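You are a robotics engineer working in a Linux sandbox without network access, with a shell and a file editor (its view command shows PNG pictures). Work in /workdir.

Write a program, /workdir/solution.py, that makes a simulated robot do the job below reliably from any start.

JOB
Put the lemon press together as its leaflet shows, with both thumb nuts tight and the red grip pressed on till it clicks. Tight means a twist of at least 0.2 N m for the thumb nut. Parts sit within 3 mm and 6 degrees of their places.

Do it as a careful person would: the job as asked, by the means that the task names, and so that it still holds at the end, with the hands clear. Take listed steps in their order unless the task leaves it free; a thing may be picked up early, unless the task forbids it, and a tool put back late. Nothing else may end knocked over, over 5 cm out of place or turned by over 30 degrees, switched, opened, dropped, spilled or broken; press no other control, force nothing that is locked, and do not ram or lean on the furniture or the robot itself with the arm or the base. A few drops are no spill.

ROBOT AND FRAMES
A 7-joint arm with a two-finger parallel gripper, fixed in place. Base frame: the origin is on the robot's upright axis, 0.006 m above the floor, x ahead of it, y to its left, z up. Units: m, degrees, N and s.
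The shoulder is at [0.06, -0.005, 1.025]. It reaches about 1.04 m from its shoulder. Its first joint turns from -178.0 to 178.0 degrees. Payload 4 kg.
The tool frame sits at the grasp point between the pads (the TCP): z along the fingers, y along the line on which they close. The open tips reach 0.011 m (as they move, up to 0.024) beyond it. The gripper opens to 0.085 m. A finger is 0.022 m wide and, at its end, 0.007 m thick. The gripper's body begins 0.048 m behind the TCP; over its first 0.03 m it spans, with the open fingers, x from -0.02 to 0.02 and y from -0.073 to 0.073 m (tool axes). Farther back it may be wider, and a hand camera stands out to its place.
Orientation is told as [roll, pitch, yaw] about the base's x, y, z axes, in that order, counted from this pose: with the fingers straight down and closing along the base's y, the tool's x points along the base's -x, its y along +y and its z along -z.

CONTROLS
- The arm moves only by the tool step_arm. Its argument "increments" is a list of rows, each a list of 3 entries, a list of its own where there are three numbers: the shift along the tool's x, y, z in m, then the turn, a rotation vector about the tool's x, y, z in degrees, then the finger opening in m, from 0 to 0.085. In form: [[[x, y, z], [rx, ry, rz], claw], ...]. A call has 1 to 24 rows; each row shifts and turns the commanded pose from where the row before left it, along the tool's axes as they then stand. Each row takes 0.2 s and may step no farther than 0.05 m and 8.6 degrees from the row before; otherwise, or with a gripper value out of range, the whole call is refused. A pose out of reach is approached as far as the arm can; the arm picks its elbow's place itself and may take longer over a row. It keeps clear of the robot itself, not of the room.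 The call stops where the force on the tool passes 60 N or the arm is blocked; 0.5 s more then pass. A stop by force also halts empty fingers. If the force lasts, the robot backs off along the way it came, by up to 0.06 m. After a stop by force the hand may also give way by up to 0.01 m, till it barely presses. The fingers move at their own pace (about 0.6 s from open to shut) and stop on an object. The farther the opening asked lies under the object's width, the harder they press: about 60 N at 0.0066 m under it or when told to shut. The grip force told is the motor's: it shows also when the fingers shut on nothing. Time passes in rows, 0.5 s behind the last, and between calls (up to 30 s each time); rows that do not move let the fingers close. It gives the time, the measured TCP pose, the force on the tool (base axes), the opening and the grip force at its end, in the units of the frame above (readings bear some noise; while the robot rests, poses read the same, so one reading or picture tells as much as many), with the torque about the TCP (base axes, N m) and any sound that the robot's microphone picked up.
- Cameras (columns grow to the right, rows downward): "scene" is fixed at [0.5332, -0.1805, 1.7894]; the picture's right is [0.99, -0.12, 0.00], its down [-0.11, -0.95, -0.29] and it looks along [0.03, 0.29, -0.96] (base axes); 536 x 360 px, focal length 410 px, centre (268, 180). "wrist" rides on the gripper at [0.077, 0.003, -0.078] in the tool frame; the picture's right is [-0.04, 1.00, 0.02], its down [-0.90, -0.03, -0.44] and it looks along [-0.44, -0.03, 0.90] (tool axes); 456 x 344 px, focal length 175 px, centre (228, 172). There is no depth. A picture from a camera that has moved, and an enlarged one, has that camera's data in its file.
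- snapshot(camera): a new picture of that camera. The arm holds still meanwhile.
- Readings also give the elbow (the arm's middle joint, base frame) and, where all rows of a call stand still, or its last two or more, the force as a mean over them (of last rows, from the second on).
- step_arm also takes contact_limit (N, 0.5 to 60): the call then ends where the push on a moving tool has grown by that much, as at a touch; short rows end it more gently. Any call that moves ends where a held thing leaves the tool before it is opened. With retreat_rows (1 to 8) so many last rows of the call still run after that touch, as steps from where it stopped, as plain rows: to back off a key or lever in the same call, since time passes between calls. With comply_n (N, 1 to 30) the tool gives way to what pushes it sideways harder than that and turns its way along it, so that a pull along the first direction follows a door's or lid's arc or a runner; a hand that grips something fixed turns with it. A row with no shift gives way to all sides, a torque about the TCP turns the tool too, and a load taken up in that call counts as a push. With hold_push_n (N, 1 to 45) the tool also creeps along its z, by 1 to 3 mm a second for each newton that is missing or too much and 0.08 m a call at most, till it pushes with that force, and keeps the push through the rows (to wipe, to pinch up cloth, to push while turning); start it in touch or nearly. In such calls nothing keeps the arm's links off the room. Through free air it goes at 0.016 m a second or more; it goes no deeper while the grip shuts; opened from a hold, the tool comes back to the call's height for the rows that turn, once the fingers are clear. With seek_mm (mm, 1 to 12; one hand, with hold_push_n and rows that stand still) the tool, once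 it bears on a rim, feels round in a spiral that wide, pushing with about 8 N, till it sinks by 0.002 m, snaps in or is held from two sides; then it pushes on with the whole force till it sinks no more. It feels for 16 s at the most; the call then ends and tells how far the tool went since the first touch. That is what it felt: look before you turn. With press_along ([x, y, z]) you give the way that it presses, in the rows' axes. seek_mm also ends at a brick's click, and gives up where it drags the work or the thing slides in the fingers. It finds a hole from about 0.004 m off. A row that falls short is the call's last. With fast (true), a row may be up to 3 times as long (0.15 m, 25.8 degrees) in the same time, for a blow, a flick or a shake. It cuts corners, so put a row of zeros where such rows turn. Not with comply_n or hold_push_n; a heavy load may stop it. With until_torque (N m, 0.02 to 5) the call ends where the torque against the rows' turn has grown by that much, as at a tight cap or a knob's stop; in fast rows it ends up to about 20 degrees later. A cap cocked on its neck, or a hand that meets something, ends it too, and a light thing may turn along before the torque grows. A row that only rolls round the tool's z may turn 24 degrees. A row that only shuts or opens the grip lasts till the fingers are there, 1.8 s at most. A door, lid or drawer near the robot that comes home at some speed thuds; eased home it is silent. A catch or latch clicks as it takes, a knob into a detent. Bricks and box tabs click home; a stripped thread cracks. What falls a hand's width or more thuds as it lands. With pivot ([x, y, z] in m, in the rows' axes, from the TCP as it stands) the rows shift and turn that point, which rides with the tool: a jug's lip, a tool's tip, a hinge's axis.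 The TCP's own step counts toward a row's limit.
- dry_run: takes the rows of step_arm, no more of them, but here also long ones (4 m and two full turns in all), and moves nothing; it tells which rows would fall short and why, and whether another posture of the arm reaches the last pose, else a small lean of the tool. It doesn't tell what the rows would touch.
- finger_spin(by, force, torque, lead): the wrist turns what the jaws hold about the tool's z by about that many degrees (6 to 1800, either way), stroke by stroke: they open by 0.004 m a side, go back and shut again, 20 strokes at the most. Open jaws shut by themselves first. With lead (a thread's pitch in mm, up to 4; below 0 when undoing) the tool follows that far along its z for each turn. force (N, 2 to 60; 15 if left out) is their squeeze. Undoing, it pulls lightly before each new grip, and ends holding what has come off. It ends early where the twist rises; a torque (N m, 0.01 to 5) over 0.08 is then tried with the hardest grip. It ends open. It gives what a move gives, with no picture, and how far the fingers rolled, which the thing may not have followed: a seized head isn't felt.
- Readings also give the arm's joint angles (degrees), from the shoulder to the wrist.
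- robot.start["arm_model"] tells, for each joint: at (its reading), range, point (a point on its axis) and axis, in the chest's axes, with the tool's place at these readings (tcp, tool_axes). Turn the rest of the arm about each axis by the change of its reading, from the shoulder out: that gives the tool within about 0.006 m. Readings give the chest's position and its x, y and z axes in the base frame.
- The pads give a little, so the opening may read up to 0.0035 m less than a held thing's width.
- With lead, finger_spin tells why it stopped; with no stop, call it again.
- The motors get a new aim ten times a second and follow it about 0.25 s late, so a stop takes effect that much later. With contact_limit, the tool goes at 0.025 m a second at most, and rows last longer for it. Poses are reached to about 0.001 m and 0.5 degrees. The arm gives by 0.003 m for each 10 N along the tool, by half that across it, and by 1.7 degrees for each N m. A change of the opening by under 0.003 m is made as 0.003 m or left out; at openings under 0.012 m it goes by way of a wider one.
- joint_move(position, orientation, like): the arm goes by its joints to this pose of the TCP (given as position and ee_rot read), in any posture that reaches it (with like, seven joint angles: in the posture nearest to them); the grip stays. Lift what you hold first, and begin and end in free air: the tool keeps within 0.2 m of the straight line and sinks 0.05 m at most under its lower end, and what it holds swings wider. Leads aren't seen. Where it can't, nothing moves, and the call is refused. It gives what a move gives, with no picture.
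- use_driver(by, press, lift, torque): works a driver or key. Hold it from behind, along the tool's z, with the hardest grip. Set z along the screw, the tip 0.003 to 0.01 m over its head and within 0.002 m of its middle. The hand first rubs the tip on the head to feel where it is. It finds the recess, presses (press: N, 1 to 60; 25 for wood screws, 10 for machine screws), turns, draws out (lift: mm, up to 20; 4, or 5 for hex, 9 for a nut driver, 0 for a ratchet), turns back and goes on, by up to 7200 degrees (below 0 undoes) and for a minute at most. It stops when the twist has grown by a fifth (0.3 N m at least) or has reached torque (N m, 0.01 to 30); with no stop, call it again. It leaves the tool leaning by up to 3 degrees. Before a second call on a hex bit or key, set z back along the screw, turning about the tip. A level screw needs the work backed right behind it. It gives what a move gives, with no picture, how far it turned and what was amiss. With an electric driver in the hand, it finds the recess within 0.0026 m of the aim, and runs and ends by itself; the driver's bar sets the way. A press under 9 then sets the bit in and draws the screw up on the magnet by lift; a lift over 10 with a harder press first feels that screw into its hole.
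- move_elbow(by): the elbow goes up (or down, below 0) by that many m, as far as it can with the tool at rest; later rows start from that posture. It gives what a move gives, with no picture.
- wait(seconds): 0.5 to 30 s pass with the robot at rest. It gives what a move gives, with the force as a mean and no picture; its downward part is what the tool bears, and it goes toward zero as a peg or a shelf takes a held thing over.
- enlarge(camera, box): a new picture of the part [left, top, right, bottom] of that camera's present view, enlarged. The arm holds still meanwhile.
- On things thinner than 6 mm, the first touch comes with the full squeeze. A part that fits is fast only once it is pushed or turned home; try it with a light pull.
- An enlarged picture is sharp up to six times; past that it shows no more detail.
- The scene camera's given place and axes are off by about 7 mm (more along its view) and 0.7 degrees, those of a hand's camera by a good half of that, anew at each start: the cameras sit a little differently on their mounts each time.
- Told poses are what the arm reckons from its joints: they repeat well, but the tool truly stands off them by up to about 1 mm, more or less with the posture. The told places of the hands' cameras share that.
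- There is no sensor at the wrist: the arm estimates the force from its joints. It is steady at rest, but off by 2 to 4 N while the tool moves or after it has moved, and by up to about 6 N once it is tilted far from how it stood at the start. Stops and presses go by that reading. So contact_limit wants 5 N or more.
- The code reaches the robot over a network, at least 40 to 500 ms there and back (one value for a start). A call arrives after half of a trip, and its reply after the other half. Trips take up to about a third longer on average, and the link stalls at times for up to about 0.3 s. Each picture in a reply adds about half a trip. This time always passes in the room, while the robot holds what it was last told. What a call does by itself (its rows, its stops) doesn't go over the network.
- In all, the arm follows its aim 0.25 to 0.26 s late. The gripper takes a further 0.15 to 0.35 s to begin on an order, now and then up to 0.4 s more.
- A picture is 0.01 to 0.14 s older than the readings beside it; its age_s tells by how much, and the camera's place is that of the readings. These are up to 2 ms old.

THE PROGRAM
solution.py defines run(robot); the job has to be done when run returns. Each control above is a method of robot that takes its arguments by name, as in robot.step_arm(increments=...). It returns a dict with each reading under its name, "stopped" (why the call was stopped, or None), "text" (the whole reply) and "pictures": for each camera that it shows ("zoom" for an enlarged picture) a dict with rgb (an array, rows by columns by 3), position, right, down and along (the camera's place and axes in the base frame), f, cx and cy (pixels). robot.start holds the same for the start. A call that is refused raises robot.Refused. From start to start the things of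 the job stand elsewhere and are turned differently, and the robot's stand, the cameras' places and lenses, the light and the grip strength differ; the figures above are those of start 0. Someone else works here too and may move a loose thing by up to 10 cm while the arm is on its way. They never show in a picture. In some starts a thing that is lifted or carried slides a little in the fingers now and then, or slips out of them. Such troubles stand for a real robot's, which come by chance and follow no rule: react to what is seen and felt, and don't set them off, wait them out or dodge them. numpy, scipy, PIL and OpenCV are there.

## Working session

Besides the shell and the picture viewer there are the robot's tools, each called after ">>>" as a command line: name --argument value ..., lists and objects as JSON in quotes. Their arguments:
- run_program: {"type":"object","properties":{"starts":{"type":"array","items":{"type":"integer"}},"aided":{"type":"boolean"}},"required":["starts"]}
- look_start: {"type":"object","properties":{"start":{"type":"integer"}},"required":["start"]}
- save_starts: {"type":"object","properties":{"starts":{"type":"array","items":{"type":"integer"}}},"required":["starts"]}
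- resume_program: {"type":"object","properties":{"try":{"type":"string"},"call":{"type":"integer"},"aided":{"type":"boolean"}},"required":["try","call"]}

Start 0 reads:
time: 0.0
position: [0.4486, -0.0968, 1.0868]
ee_rot: [0.0, 0.1, 0.2]
contact_force: [0.0, 0.0, 0.0]
torque: [0.0, 0.0, 0.0]
opening: 0.085
grasp_force: 0.1
joint angles: [-0.3, 12.2, 17.7, 85.5, -3.7, 82.9, -161.7]
elbow: [0.1509, -0.0061, 1.4361]
chest position: [-0.0001, 0.0001, 1.0247]
chest axes: [[1.0, 0.0004, 0.0], [-0.0004, 1.0, 0.0], [0.0, 0.0, 1.0]]
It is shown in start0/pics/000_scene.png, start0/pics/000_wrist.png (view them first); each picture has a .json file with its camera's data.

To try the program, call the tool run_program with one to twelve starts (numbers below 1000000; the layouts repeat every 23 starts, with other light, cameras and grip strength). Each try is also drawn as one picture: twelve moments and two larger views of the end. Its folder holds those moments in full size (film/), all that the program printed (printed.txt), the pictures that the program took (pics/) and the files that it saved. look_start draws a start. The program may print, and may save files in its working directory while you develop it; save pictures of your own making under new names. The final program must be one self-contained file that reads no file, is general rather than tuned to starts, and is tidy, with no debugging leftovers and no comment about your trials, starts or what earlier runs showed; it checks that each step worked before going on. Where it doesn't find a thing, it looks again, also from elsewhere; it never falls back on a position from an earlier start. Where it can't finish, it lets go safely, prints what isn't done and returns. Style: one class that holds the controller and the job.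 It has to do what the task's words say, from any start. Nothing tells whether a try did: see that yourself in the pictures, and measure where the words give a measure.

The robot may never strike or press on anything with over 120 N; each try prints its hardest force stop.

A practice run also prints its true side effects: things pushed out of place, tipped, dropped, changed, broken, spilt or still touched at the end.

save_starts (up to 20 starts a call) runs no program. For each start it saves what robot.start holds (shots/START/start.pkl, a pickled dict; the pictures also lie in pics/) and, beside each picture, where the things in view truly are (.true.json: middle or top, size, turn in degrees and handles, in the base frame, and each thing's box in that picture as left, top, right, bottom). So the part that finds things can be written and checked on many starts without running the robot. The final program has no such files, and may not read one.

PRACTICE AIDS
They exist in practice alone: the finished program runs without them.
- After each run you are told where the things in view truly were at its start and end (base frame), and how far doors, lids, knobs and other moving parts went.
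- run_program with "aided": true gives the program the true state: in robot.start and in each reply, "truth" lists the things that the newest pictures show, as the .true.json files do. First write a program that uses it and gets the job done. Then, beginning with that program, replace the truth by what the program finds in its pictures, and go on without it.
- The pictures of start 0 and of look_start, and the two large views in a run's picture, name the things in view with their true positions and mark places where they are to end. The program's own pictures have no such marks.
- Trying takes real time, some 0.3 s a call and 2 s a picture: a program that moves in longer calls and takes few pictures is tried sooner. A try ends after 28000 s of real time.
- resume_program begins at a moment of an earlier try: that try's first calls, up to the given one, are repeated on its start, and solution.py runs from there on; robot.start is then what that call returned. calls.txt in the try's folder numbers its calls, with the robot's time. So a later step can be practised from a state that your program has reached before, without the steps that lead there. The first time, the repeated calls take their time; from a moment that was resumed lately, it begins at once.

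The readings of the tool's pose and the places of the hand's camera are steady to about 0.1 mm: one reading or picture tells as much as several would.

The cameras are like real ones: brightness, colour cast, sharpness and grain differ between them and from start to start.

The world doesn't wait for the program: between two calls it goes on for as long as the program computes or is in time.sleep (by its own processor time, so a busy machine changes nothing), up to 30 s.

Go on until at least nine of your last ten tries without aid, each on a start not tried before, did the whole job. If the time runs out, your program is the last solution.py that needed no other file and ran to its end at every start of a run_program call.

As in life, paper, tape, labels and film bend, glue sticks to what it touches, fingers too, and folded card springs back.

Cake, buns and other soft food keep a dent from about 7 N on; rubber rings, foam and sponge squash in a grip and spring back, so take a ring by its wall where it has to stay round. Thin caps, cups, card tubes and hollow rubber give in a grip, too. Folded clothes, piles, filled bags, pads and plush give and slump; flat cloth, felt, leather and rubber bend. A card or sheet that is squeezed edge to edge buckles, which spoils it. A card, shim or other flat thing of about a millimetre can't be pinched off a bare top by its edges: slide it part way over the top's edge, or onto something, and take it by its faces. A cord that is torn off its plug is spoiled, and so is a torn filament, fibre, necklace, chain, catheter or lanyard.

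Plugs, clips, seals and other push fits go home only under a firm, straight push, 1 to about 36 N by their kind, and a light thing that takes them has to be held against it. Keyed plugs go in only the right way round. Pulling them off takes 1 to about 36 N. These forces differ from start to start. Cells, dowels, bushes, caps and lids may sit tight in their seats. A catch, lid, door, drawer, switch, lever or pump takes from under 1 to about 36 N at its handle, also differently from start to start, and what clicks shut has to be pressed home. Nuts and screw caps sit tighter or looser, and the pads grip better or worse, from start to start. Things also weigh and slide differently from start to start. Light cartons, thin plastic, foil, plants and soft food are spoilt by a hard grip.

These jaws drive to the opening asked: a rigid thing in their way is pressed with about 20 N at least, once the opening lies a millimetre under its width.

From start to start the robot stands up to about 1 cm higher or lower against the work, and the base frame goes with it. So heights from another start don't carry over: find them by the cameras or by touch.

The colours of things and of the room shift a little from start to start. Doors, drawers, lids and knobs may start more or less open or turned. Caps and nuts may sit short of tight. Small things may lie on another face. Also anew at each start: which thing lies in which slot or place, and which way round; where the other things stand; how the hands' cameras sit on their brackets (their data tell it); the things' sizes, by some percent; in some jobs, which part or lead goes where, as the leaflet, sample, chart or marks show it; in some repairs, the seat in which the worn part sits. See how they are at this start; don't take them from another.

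View /workdir/start0/pics/000_scene.png

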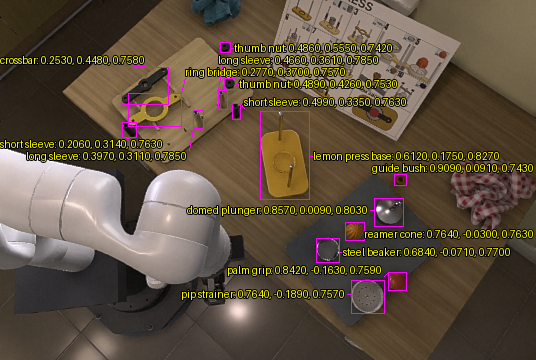

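View /workdir/start0/pics/000_wrist.png

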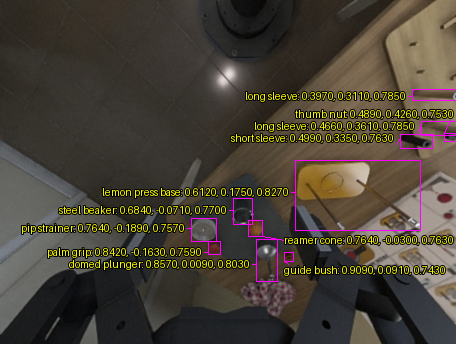

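```bash
cd /workdir; ls -laR . | head -50; cat start0/pics/*.json; nproc; free -g
```

```text
.:
total 16
drwxr-xr-x  4 agent agent 4096 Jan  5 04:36 .
drwxr-xr-x 22 root  root  4096 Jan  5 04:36 ..
drwxr-xr-x  2 agent agent 4096 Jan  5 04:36 pics
drwxr-xr-x  3 agent agent 4096 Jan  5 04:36 start0

./pics:
total 8
drwxr-xr-x 2 agent agent 4096 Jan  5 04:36 .
drwxr-xr-x 4 agent agent 4096 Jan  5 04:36 ..

./start0:
total 12
drwxr-xr-x 3 agent agent 4096 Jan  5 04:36 .
drwxr-xr-x 4 agent agent 4096 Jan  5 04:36 ..
drwxr-xr-x 2 agent agent 4096 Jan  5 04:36 pics

./start0/pics:
total 532
drwxr-xr-x 2 agent agent   4096 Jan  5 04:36 .
drwxr-xr-x 3 agent agent   4096 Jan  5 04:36 ..
-rw-r--r-- 1 agent agent    198 Jan  1  1970 000_scene.json
-rw-r--r-- 1 agent agent 301493 Jan  1  1970 000_scene.png
-rw-r--r-- 1 agent agent    198 Jan  1  1970 000_wrist.json
-rw-r--r-- 1 agent agent 223313 Jan  1  1970 000_wrist.png
{"position": [0.5332, -0.1805, 1.7894], "right": [0.9933, -0.1154, 0.0], "down": [-0.1105, -0.9508, -0.2893], "along": [0.0334, 0.2874, -0.9572], "f": 410.3, "cx": 268.0, "cy": 180.0, "age_s": 0.07}{"position": [0.372, -0.0949, 1.165], "right": [0.0327, 0.9993, -0.0167], "down": [0.8987, -0.0221, 0.438], "along": [0.4373, -0.0294, -0.8988], "f": 175.0, "cx": 228.0, "cy": 172.0, "age_s": 0.034}2
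               total        used        free      shared  buff/cache   available
Mem:               3           0           3           0           0           3
Swap:              0           0           0
```

>>> save_starts --starts '[0,1,2,3,4,5,6,7,8,9,10,11]'

```text
shots/0: start.pkl, pics/000_scene.true.json, pics/000_wrist.true.json
shots/1: start.pkl, pics/000_scene.true.json, pics/000_wrist.true.json
shots/2: start.pkl, pics/000_scene.true.json, pics/000_wrist.true.json
shots/3: start.pkl, pics/000_scene.true.json, pics/000_wrist.true.json
shots/4: start.pkl, pics/000_scene.true.json, pics/000_wrist.true.json
shots/5: start.pkl, pics/000_scene.true.json, pics/000_wrist.true.json
shots/6: start.pkl, pics/000_scene.true.json, pics/000_wrist.true.json
shots/7: start.pkl, pics/000_scene.true.json, pics/000_wrist.true.json
shots/8: start.pkl, pics/000_scene.true.json, pics/000_wrist.true.json
shots/9: start.pkl, pics/000_scene.true.json, pics/000_wrist.true.json
shots/10: start.pkl, pics/000_scene.true.json, pics/000_wrist.true.json
shots/11: start.pkl, pics/000_scene.true.json, pics/000_wrist.true.json
```

```bash
cd /workdir; ls -R shots | head -40; cat shots/0/pics/*scene.true.json; python3 -c "import sys; print(sys.version)"; pip list 2>/dev/null
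```

```text
shots:
0
1
10
11
2
3
4
5
6
7
8
9

shots/0:
pics
start.pkl

shots/0/pics:
000_scene.json
000_scene.png
000_scene.true.json
000_wrist.json
000_wrist.png
000_wrist.true.json

shots/1:
pics
start.pkl

shots/1/pics:
000_scene.json
000_scene.png
000_scene.true.json
000_wrist.json
000_wrist.png
000_wrist.true.json

shots/10:
pics
{"time_s": 0.0, "things": [{"name": "lemon press base", "centre": [0.612, 0.175, 0.827], "size": [0.176, 0.102, 0.187], "yaw": 93.0, "tilt": 0, "foot_top_z": [0.734, 0.92], "box": [260, 111, 309, 199]}, {"name": "steel beaker", "centre": [0.684, -0.071, 0.77], "size": [0.054, 0.052, 0.051], "yaw": -67.0, "tilt": 0, "foot_top_z": [0.745, 0.796], "box": [316, 238, 339, 262]}, {"name": "short sleeve", "centre": [0.206, 0.314, 0.763], "size": [0.019, 0.019, 0.059], "yaw": 92.0, "tilt": 0, "foot_top_z": [0.734, 0.792], "box": [122, 122, 136, 137]}, {"name": "short sleeve", "centre": [0.499, 0.335, 0.763], "size": [0.019, 0.019, 0.059], "yaw": 41.0, "tilt": 0, "foot_top_z": [0.734, 0.792], "box": [232, 103, 240, 119]}, {"name": "ring bridge", "centre": [0.277, 0.37, 0.757], "size": [0.16, 0.074, 0.008], "yaw": 26.0, "tilt": 0, "foot_top_z": [0.753, 0.761], "box": [128, 93, 181, 126]}, {"name": "pip strainer", "centre": [0.764, -0.189, 0.757], "size": [0.077, 0.077, 0.023], "yaw": 22.0, "tilt": 0, "foot_top_z": [0.745, 0.768], "box": [351, 280, 384, 313]}, {"name": "reamer cone", "centre": [0.764, -0.03, 0.763], "size": [0.042, 0.042, 0.037], "yaw": 10.0, "tilt": 0, "foot_top_z": [0.745, 0.781], "box": [345, 222, 364, 240]}, {"name": "domed plunger", "centre": [0.857, 0.009, 0.803], "size": [0.065, 0.064, 0.117], "yaw": -60.0, "tilt": 0, "foot_top_z": [0.745, 0.862], "box": [374, 198, 403, 226]}, {"name": "long sleeve", "centre": [0.397, 0.311, 0.785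], "size": [0.016, 0.016, 0.08], "yaw": 164.0, "tilt": 0, "foot_top_z": [0.745, 0.825], "box": [193, 110, 203, 128]}, {"name": "long sleeve", "centre": [0.466, 0.361, 0.785], "size": [0.016, 0.016, 0.08], "yaw": -30.0, "tilt": 0, "foot_top_z": [0.745, 0.825], "box": [218, 90, 227, 109]}, {"name": "crossbar", "centre": [0.253, 0.448, 0.758], "size": [0.156, 0.037, 0.01], "yaw": -145.0, "tilt": 0, "foot_top_z": [0.753, 0.763], "box": [121, 67, 168, 104]}, {"name": "guide bush", "centre": [0.909, 0.091, 0.743], "size": [0.027, 0.027, 0.02], "yaw": 138.0, "tilt": 0, "foot_top_z": [0.734, 0.753], "box": [394, 174, 406, 185]}, {"name": "thumb nut", "centre": [0.486, 0.555, 0.742], "size": [0.029, 0.029, 0.016], "yaw": -22.0, "tilt": 0, "foot_top_z": [0.734, 0.749], "box": [220, 42, 230, 52]}, {"name": "thumb nut", "centre": [0.489, 0.426, 0.753], "size": [0.029, 0.029, 0.016], "yaw": 97.0, "tilt": 0, "foot_top_z": [0.745, 0.761], "box": [224, 78, 235, 89]}, {"name": "palm grip", "centre": [0.842, -0.163, 0.759], "size": [0.041, 0.041, 0.029], "yaw": -77.0, "tilt": 0, "foot_top_z": [0.745, 0.774], "box": [388, 272, 406, 290]}]}3.13.15 (main, Aug  5 2026, 12:25:43) [GCC 15.3.0]
```

```bash
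cd /workdir; python3 -c "
import pickle, numpy as np, cv2, scipy, PIL
print(np.__version__, cv2.__version__, scipy.__version__, PIL.__version__)
d=pickle.load(open('shots/0/start.pkl','rb'))
for k,v in d.items():
    if k=='pictures':
        for c,p in v.items(): print(c,{a:(b if a!='rgb' else b.shape) for a,b in p.items()})
    else: print(k,v)
ims=[]
for s in range(12):
    d=pickle.load(open(f'shots/{s}/start.pkl','rb'))
    ims.append(d['pictures']['scene']['rgb'])
    print(s,d['position'],d['ee_rot'],d['pictures']['scene']['position'],d['pictures']['scene']['f'],d['pictures']['wrist']['f'], ims[-1].shape)
m=np.vstack([np.hstack(ims[i*3:i*3+3]) for i in range(4)])
cv2.imwrite('pics/m.png',m[:,:,::-1])
"
python3 -c "import torch" ; python3 -c "import sklearn"; python3 -c "import matplotlib"; python3 -c "import numba"; which gcc g++ cc clang
```

```text
2.3.5 4.12.0 1.16.1 12.3.0
stopped None
text time: 0.0
position: [0.4486, -0.0968, 1.0868]
ee_rot: [0.0, 0.1, 0.2]
contact_force: [0.0, 0.0, 0.0]
torque: [0.0, 0.0, 0.0]
opening: 0.085
grasp_force: 0.1
joint angles: [-0.3, 12.2, 17.7, 85.5, -3.7, 82.9, -161.7]
elbow: [0.1509, -0.0061, 1.4361]
chest position: [-0.0001, 0.0001, 1.0247]
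chest axes: [[1.0, 0.0004, 0.0], [-0.0004, 1.0, 0.0], [0.0, 0.0, 1.0]]
time 0.0
position [0.4486, -0.0968, 1.0868]
ee_rot [0.0, 0.1, 0.2]
contact_force [0.0, 0.0, 0.0]
torque [0.0, 0.0, 0.0]
opening 0.085
grasp_force 0.1
joint angles [-0.3, 12.2, 17.7, 85.5, -3.7, 82.9, -161.7]
elbow [0.1509, -0.0061, 1.4361]
chest position [-0.0001, 0.0001, 1.0247]
chest axes [[1.0, 0.0004, 0.0], [-0.0004, 1.0, 0.0], [0.0, 0.0, 1.0]]
scene {'position': array([ 0.5332, -0.1805,  1.7894]), 'right': array([ 0.9933, -0.1154,  0.    ]), 'down': array([-0.1105, -0.9508, -0.2893]), 'along': array([ 0.0334,  0.2874, -0.9572]), 'f': 410.3, 'cx': 268.0, 'cy': 180.0, 'age_s': 0.07, 'rgb': (360, 536, 3)}
wrist {'position': array([ 0.372 , -0.0949,  1.165 ]), 'right': array([ 0.0327,  0.9993, -0.0167]), 'down': array([ 0.8987, -0.0221,  0.438 ]), 'along': array([ 0.4373, -0.0294, -0.8988]), 'f': 175.0, 'cx': 228.0, 'cy': 172.0, 'age_s': 0.034, 'rgb': (344, 456, 3)}
arm_model {'at': [-0.31, 12.16, 17.69, 85.54, -3.65, 82.91, -161.72], 'range': [[-175.0, 175.0], [-126.0, 126.0], [-175.0, 175.0], [2.0, 145.0], [-175.0, 175.0], [-117.0, 117.0], [-175.0, 175.0]], 'point': [[0.06, 0.0, -0.1284], [0.06, -0.0054, 0.0], [0.1043, -0.012, 0.2057], [0.1505, -0.0062, 0.4109], [0.349, -0.0643, 0.3846], [0.449, -0.0968, 0.3715], [0.4489, -0.0967, 0.204]], 'axis': [[0.0, 0.0, 1.0], [0.0054, 1.0, 0.0], [-0.2107, 0.0011, -0.9776], [0.3022, 0.9511, -0.064], [-0.9432, 0.3081, 0.1241], [0.3104, 0.9506, -0.0008], [0.0009, 0.0006, 1.0]], 'slides': [False, False, False, False, False, False, False], 'tcp': [0.4488, -0.0968, 0.062], 'tool_axes': [[-1.0, -0.0034, 0.0009], [-0.0034, 1.0, -0.0006], [-0.0009, -0.0006, -1.0]]}
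0 [0.4486, -0.0968, 1.0868] [0.0, 0.1, 0.2] [ 0.5332 -0.1805  1.7894] 410.3 175.0 (360, 536, 3)
1 [0.2064, 0.4493, 0.9945] [0.2, 0.0, 0.0] [ 0.357  -0.0114  1.8257] 395.4 172.9 (360, 536, 3)
2 [0.4325, 0.1556, 1.0868] [0.0, -0.1, 0.1] [ 0.8524 -0.7421  1.872 ] 494.5 175.8 (360, 536, 3)
3 [0.4432, 0.1215, 1.043] [0.1, 0.0, 0.2] [0.0485 0.0626 2.1201] 494.5 162.2 (360, 536, 3)
4 [0.4536, 0.0761, 1.0304] [0.0, 0.0, 0.0] [ 0.3008 -0.0091  1.8143] 465.9 155.9 (360, 536, 3)
5 [0.4509, 0.0904, 1.0412] [0.0, 0.0, -0.1] [ 0.0725 -0.247   2.1067] 494.5 177.7 (360, 536, 3)
6 [0.4843, 0.0174, 1.0013] [0.1, 0.0, 0.1] [0.1834 0.0361 2.1378] 494.5 173.8 (360, 536, 3)
7 [0.4158, 0.0685, 1.0938] [0.1, -0.1, -0.1] [ 0.2938 -0.4446  1.8345] 422.0 190.1 (360, 536, 3)
8 [0.4882, 0.2362, 1.0097] [0.0, 0.0, 0.0] [0.28   0.1101 1.8585] 345.4 169.2 (360, 536, 3)
9 [0.4524, -0.0817, 1.0819] [0.0, 0.0, 0.1] [ 0.2371 -0.4643  1.7944] 389.5 174.8 (360, 536, 3)
10 [0.3814, -0.2564, 1.005] [0.0, 0.0, 0.0] [ 0.2295 -0.2205  1.8614] 494.5 155.5 (360, 536, 3)
11 [0.3083, -0.3348, 1.0913] [0.0, -0.1, -0.1] [ 0.2835 -0.4445  1.8213] 340.3 154.9 (360, 536, 3)Traceback (most recent call last):
  File "<string>", line 1, in <module>
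    import torch
ModuleNotFoundError: No module named 'torch'
Traceback (most recent call last):
  File "<string>", line 1, in <module>
    import sklearn
ModuleNotFoundError: No module named 'sklearn'
Traceback (most recent call last):
  File "<string>", line 1, in <module>
    import matplotlib
ModuleNotFoundError: No module named 'matplotlib'
Traceback (most recent call last):
  File "<string>", line 1, in <module>
    import numba
ModuleNotFoundError: No module named 'numba'
which: no gcc in (/usr/local/sbin:/usr/local/bin:/usr/sbin:/usr/bin:/sbin:/bin)
which: no g++ in (/usr/local/sbin:/usr/local/bin:/usr/sbin:/usr/bin:/sbin:/bin)
which: no cc in (/usr/local/sbin:/usr/local/bin:/usr/sbin:/usr/bin:/sbin:/bin)
which: no clang in (/usr/local/sbin:/usr/local/bin:/usr/sbin:/usr/bin:/sbin:/bin)
```

View /workdir/pics/m.png

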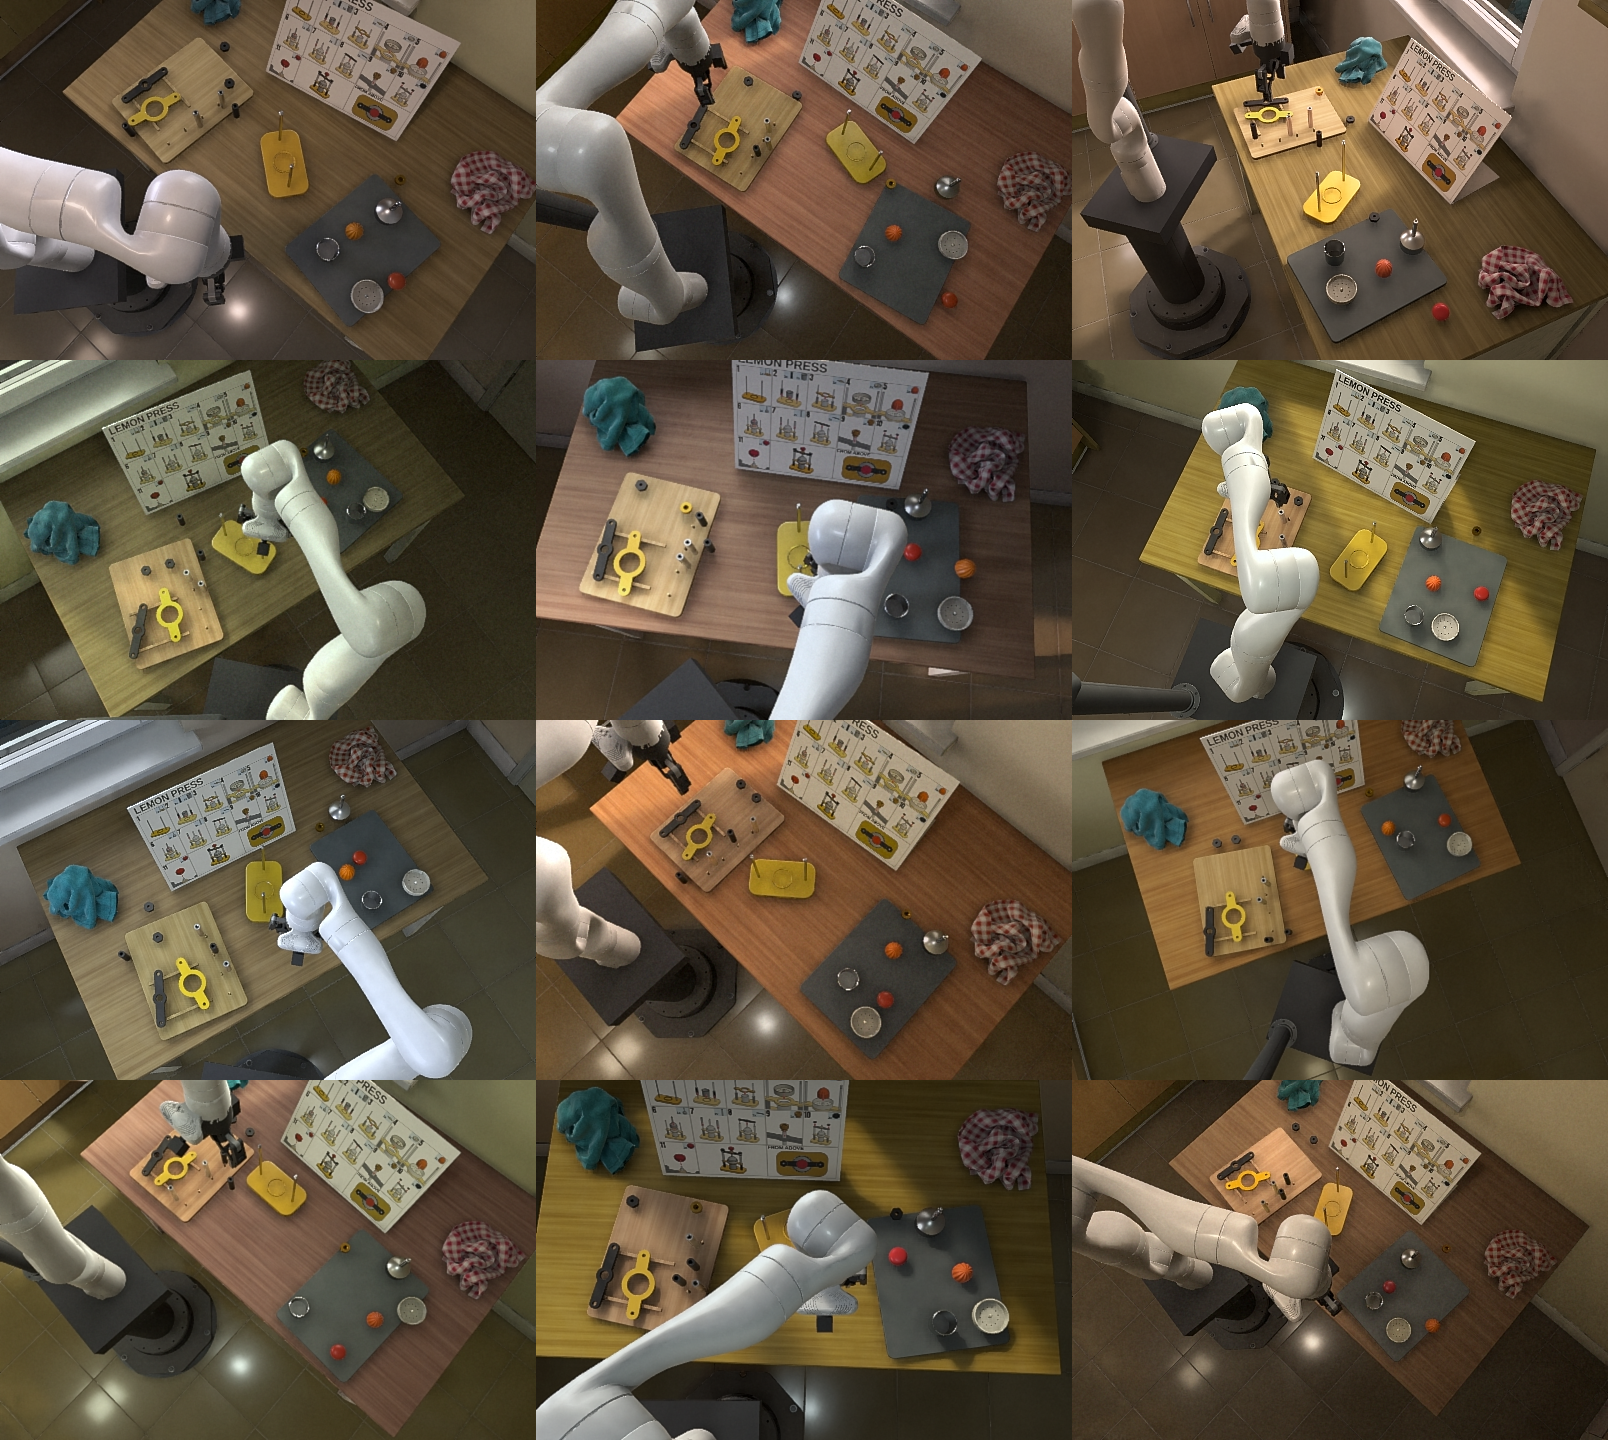

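```bash
cd /workdir; cat > solution.py <<'E'
def run(robot):
    for box in ([195,0,395,134],[195,5,295,72],[295,5,395,72],[195,60,295,127],[295,60,395,127],[40,140,130,240],[110,120,200,220],[350,120,440,180],[340,170,450,280]):
        r=robot.enlarge(camera='scene',box=box)
        p=r['pictures']['zoom']
        print(r['text'],{k:(v if k!='rgb' else v.shape) for k,v in p.items()})
E
```

```text
(no output)
```

>>> run_program --starts '[4]' --aided true

```text
start 4: the program ran to its end; ended at 2 s after 9 calls; force stops 0; side effects: none; picture: runs/002_start4/film.png
truly, at the start (base frame, m): lemon press base middle [0.5, 0.227, 0.828], turned 50.0 degrees; steel beaker middle [0.58, -0.007, 0.773], turned -72.0 degrees; short sleeve middle [0.356, 0.387, 0.764], turned 80.0 degrees; short sleeve middle [0.382, 0.448, 0.776], turned -22.0 degrees; ring bridge middle [0.19, 0.48, 0.758], turned -136.0 degrees; pip strainer middle [0.676, -0.108, 0.759], turned 30.0 degrees; reamer cone middle [0.778, -0.055, 0.761], turned -47.0 degrees; domed plunger middle [0.799, 0.133, 0.805], turned -117.0 degrees; long sleeve middle [0.321, 0.403, 0.787], turned 178.0 degrees; long sleeve middle [0.288, 0.388, 0.787], turned 83.0 degrees; crossbar middle [0.165, 0.546, 0.759], turned 42.0 degrees; guide bush middle [0.373, 0.502, 0.757], turned 90.0 degrees; thumb nut middle [0.326, 0.626, 0.755], turned -121.0 degrees; thumb nut middle [0.759, 0.179, 0.755], turned 135.0 degrees; palm grip middle [0.708, 0.058, 0.762], turned 18.0 degrees; draining board middle [0.681, 0.045, 0.741], turned -47.0 degrees
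truly, at the end (base frame, m): lemon press base middle [0.5, 0.227, 0.828], turned 50.0 degrees; steel beaker middle [0.58, -0.007, 0.773], turned -72.0 degrees; short sleeve middle [0.356, 0.387, 0.764], turned 80.0 degrees; short sleeve middle [0.382, 0.448, 0.776], turned -22.0 degrees; ring bridge middle [0.19, 0.48, 0.758], turned -136.0 degrees; pip strainer middle [0.676, -0.108, 0.759], turned 30.0 degrees; reamer cone middle [0.778, -0.055, 0.761], turned -47.0 degrees; domed plunger middle [0.799, 0.133, 0.805], turned -117.0 degrees; long sleeve middle [0.321, 0.403, 0.787], turned 178.0 degrees; long sleeve middle [0.288, 0.388, 0.787], turned 83.0 degrees; crossbar middle [0.165, 0.546, 0.759], turned 42.0 degrees; guide bush middle [0.373, 0.502, 0.757], turned 90.0 degrees; thumb nut middle [0.326, 0.626, 0.755], turned -121.0 degrees; thumb nut middle [0.759, 0.179, 0.755], turned 135.0 degrees; palm grip middle [0.708, 0.058, 0.762], turned 18.0 degrees; draining board middle [0.681, 0.045, 0.741], turned -47.0 degrees
y': 482.4, 'age_s': 0.134, 'rgb': (360, 536, 3)}
5.36 times; it has an f, cx and cy of its own {'position': array([ 0.3008, -0.0091,  1.8143]), 'right': array([ 0.7469, -0.6649,  0.    ]), 'down': array([-0.6348, -0.7131, -0.2975]), 'along': array([ 0.1978,  0.2222, -0.9547]), 'f': 2497.4, 'cx': 391.3, 'cy': 938.4, 'age_s': 0.135, 'rgb': (360, 536, 3)}
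5.36 times; it has an f, cx and cy of its own {'position': array([ 0.3008, -0.0091,  1.8143]), 'right': array([ 0.7469, -0.6649,  0.    ]), 'down': array([-0.6348, -0.7131, -0.2975]), 'along': array([ 0.1978,  0.2222, -0.9547]), 'f': 2497.4, 'cx': -144.7, 'cy': 938.4, 'age_s': 0.119, 'rgb': (360, 536, 3)}
5.36 times; it has an f, cx and cy of its own {'position': array([ 0.3008, -0.0091,  1.8143]), 'right': array([ 0.7469, -0.6649,  0.    ]), 'down': array([-0.6348, -0.7131, -0.2975]), 'along': array([ 0.1978,  0.2222, -0.9547]), 'f': 2497.4, 'cx': 391.3, 'cy': 643.6, 'age_s': 0.134, 'rgb': (360, 536, 3)}
5.36 times; it has an f, cx and cy of its own {'position': array([ 0.3008, -0.0091,  1.8143]), 'right': array([ 0.7469, -0.6649,  0.    ]), 'down': array([-0.6348, -0.7131, -0.2975]), 'along': array([ 0.1978,  0.2222, -0.9547]), 'f': 2497.4, 'cx': -144.7, 'cy': 643.6, 'age_s': 0.138, 'rgb': (360, 536, 3)}
3.60 times; it has an f, cx and cy of its own {'position': array([ 0.3008, -0.0091,  1.8143]), 'right': array([ 0.7469, -0.6649,  0.    ]), 'down': array([-0.6348, -0.7131, -0.2975]), 'along': array([ 0.1978,  0.2222, -0.9547]), 'f': 1677.4, 'cx': 926.8, 'cy': 144.0, 'age_s': 0.132, 'rgb': (360, 536, 3)}
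3.60 times; it has an f, cx and cy of its own {'position': array([ 0.3008, -0.0091,  1.8143]), 'right': array([ 0.7469, -0.6649,  0.    ]), 'down': array([-0.6348, -0.7131, -0.2975]), 'along': array([ 0.1978,  0.2222, -0.9547]), 'f': 1677.4, 'cx': 674.8, 'cy': 216.0, 'age_s': 0.127, 'rgb': (360, 536, 3)}
5.96 times; it has an f, cx and cy of its own {'position': array([ 0.3008, -0.0091,  1.8143]), 'right': array([ 0.7469, -0.6649,  0.    ]), 'down': array([-0.6348, -0.7131, -0.2975]), 'along': array([ 0.1978,  0.2222, -0.9547]), 'f': 2774.9, 'cx': -488.4, 'cy': 358.7, 'age_s': 0.131, 'rgb': (360, 536, 3)}
3.27 times; it has an f, cx and cy of its own {'position': array([ 0.3008, -0.0091,  1.8143]), 'right': array([ 0.7469, -0.6649,  0.    ]), 'down': array([-0.6348, -0.7131, -0.2975]), 'along': array([ 0.1978,  0.2222, -0.9547]), 'f': 1524.9, 'cx': -147.6, 'cy': 32.7, 'age_s': 0.135, 'rgb': (360, 536, 3)}
```

```bash
cd /workdir; ls -R runs/002_start4; cat runs/002_start4/calls.txt; mkdir -p tools; cat > tools/mos.py <<'E'
import sys,cv2,numpy as np
# mos.py out cols scale files...
out=sys.argv[1]; cols=int(sys.argv[2]); sc=float(sys.argv[3]); fs=sys.argv[4:]
ims=[cv2.imread(f) for f in fs]
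ims=[cv2.resize(i,None,fx=sc,fy=sc,interpolation=cv2.INTER_CUBIC if sc>1 else cv2.INTER_AREA) for i in ims]
H=max(i.shape[0] for i in ims); W=max(i.shape[1] for i in ims)
rows=(len(ims)+cols-1)//cols
m=np.zeros((rows*H,cols*W,3),np.uint8)
for k,i in enumerate(ims):
    cv2.putText(i,fs[k].split('/')[-1][:-4],(3,12),0,0.4,(0,255,0),1)
    m[k//cols*H:k//cols*H+i.shape[0],k%cols*W:k%cols*W+i.shape[1]]=i
cv2.imwrite(out,m)
E
python3 tools/mos.py pics/m.png 2 1.7 $(ls runs/002_start4/pics/*zoom*.png | sed -n 2,5p); python3 tools/mos.py pics/m2.png 2 1.7 $(ls runs/002_start4/pics/*zoom*.png | sed -n 6,9p)
```

```text
runs/002_start4:
calls.txt
film
film.png
pics
printed.txt
solution.py

runs/002_start4/film:
00_0s.png
01_0s.png
02_0s.png
03_0s.png
04_0s.png
05_0s.png
06_2s.png
07_2s.png
08_2s.png
09_2s.png
10_2s.png
11_2s.png

runs/002_start4/pics:
000_scene.json
000_scene.png
000_wrist.json
000_wrist.png
001_zoom.json
001_zoom.png
002_zoom.json
002_zoom.png
003_zoom.json
003_zoom.png
004_zoom.json
004_zoom.png
005_zoom.json
005_zoom.png
006_zoom.json
006_zoom.png
007_zoom.json
007_zoom.png
008_zoom.json
008_zoom.png
009_zoom.json
009_zoom.png
1 0.1 s enlarge
2 0.4 s enlarge
3 0.7 s enlarge
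4 0.9 s enlarge
5 1.2 s enlarge
6 1.5 s enlarge
7 1.7 s enlarge
8 2.0 s enlarge
9 2.3 s enlarge
```

View /workdir/pics/m.png

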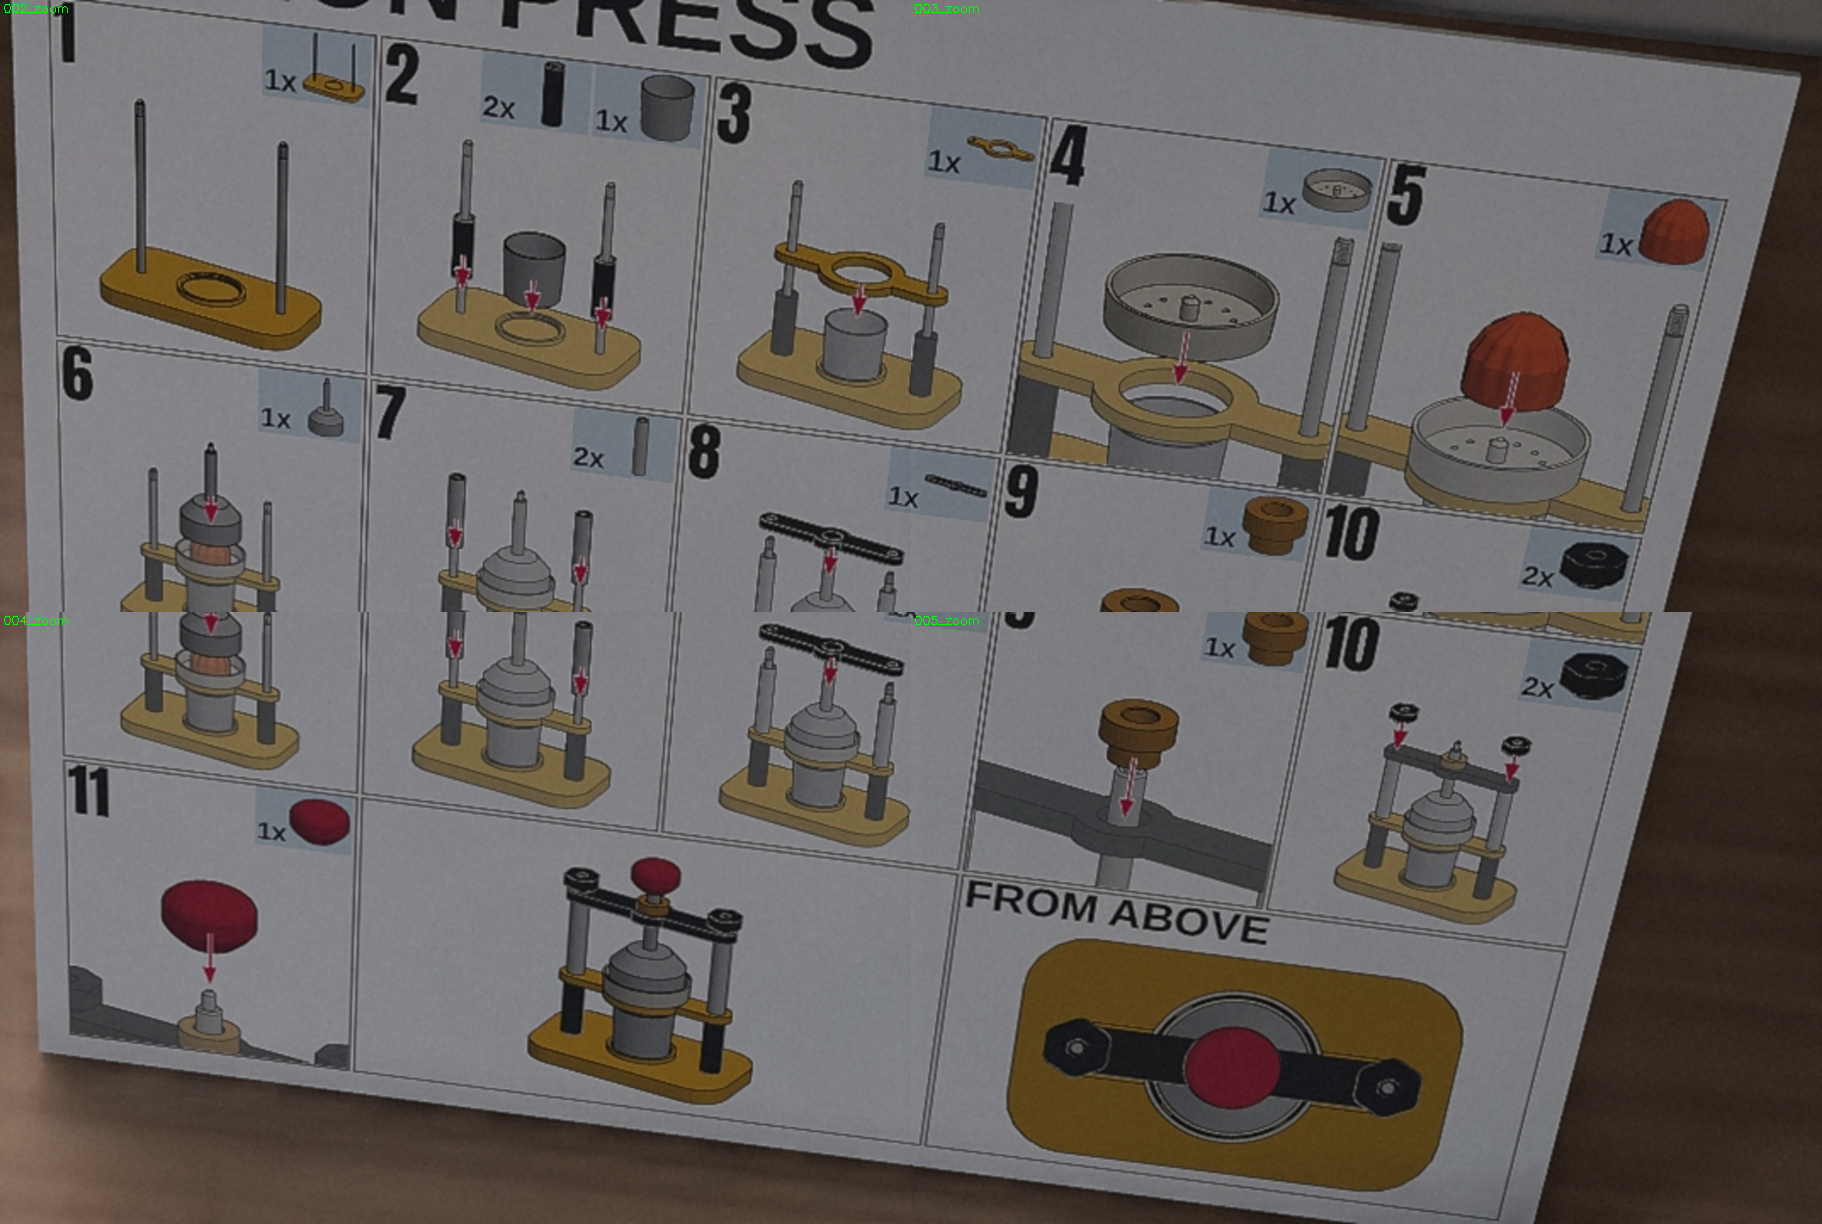

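View /workdir/pics/m2.png

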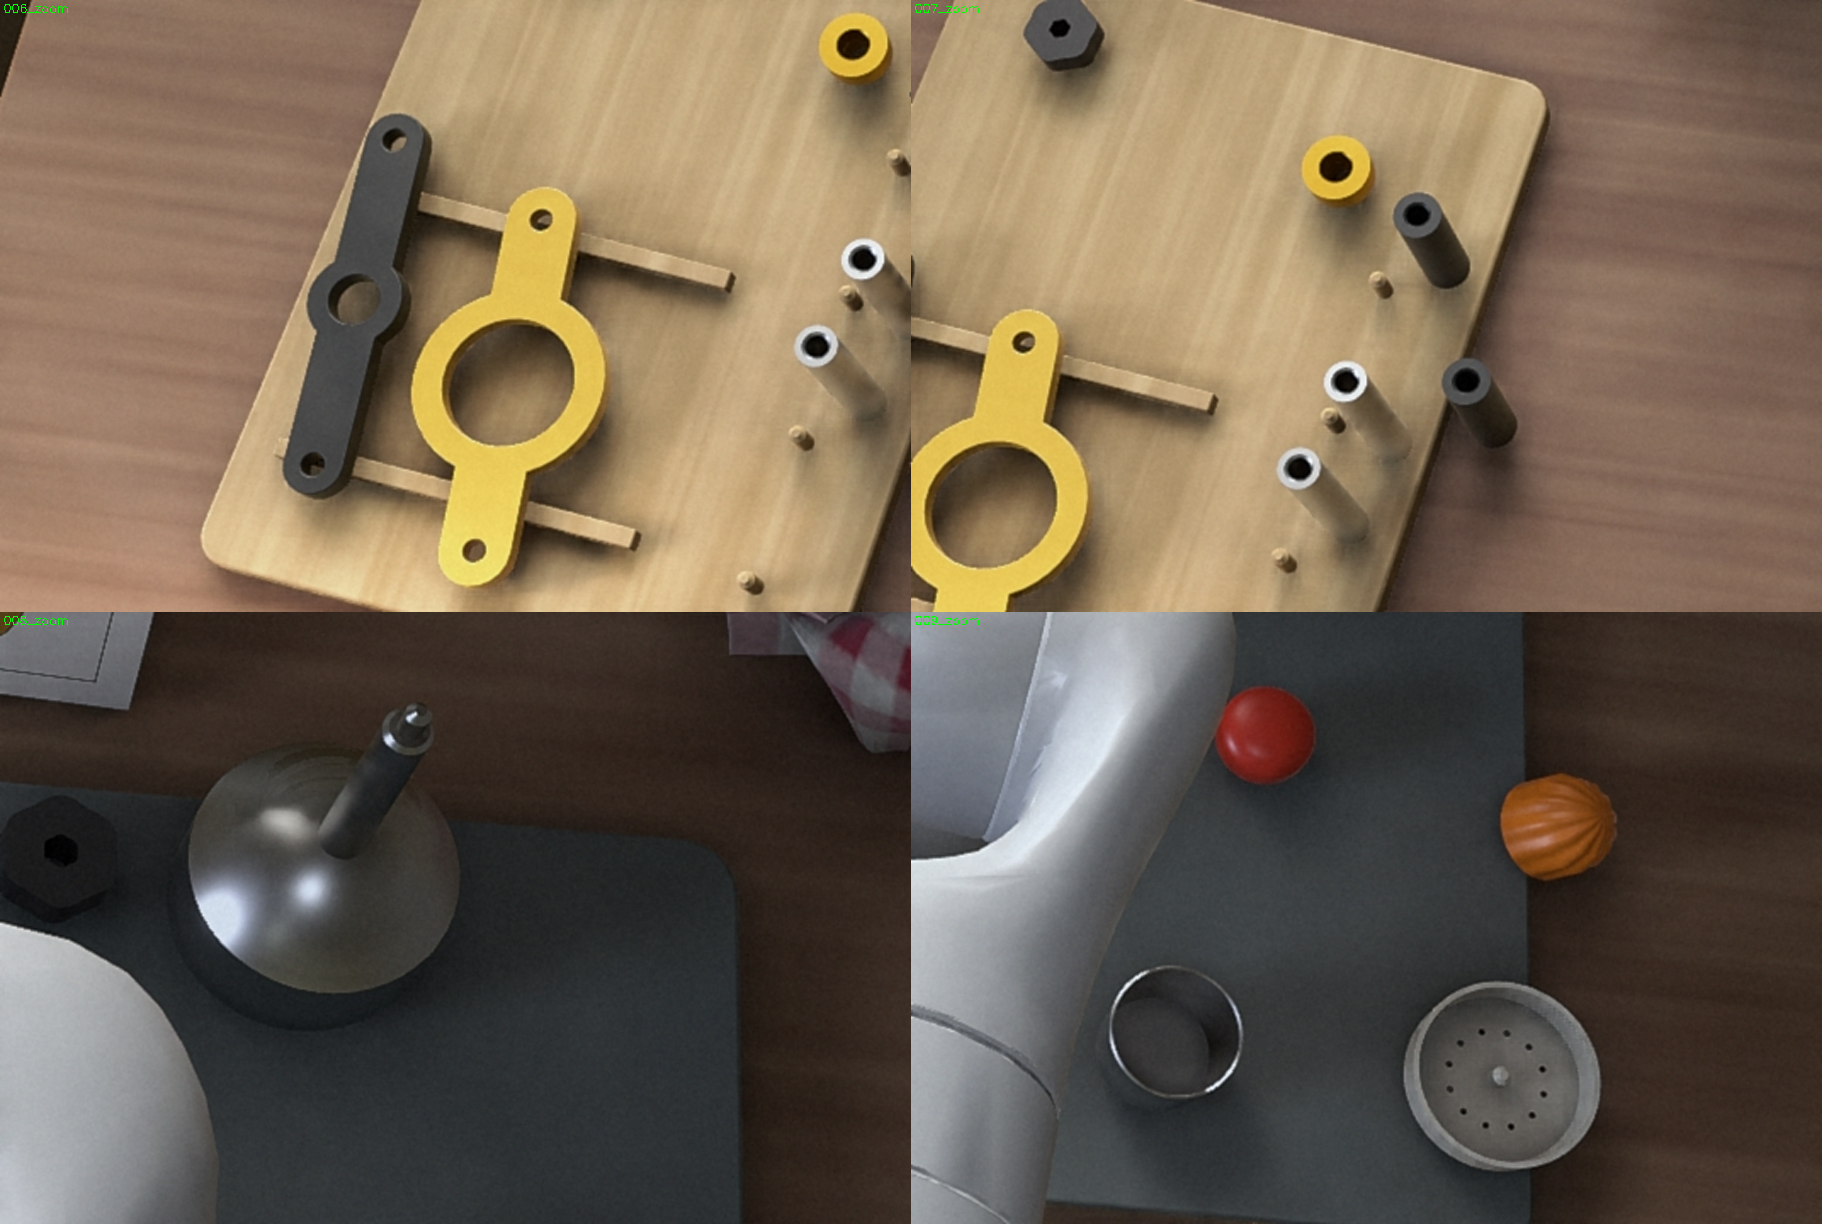

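>>> save_starts --starts '[23,24,25,26,27,28,29,30,31,32,33,34,46,47,48,49,50,51,52,53]'

```text
shots/23: start.pkl, pics/000_scene.true.json, pics/000_wrist.true.json
shots/24: start.pkl, pics/000_scene.true.json, pics/000_wrist.true.json
shots/25: start.pkl, pics/000_scene.true.json, pics/000_wrist.true.json
shots/26: start.pkl, pics/000_scene.true.json, pics/000_wrist.true.json
shots/27: start.pkl, pics/000_scene.true.json, pics/000_wrist.true.json
shots/28: start.pkl, pics/000_scene.true.json, pics/000_wrist.true.json
shots/29: start.pkl, pics/000_scene.true.json, pics/000_wrist.true.json
shots/30: start.pkl, pics/000_scene.true.json, pics/000_wrist.true.json
shots/31: start.pkl, pics/000_scene.true.json, pics/000_wrist.true.json
shots/32: start.pkl, pics/000_scene.true.json, pics/000_wrist.true.json
shots/33: start.pkl, pics/000_scene.true.json, pics/000_wrist.true.json
shots/34: start.pkl, pics/000_scene.true.json, pics/000_wrist.true.json
shots/46: start.pkl, pics/000_scene.true.json, pics/000_wrist.true.json
shots/47: start.pkl, pics/000_scene.true.json, pics/000_wrist.true.json
shots/48: start.pkl, pics/000_scene.true.json, pics/000_wrist.true.json
shots/49: start.pkl, pics/000_scene.true.json, pics/000_wrist.true.json
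shots/50: start.pkl, pics/000_scene.true.json, pics/000_wrist.true.json
shots/51: start.pkl, pics/000_scene.true.json, pics/000_wrist.true.json
shots/52: start.pkl, pics/000_scene.true.json, pics/000_wrist.true.json
shots/53: start.pkl, pics/000_scene.true.json, pics/000_wrist.true.json
```

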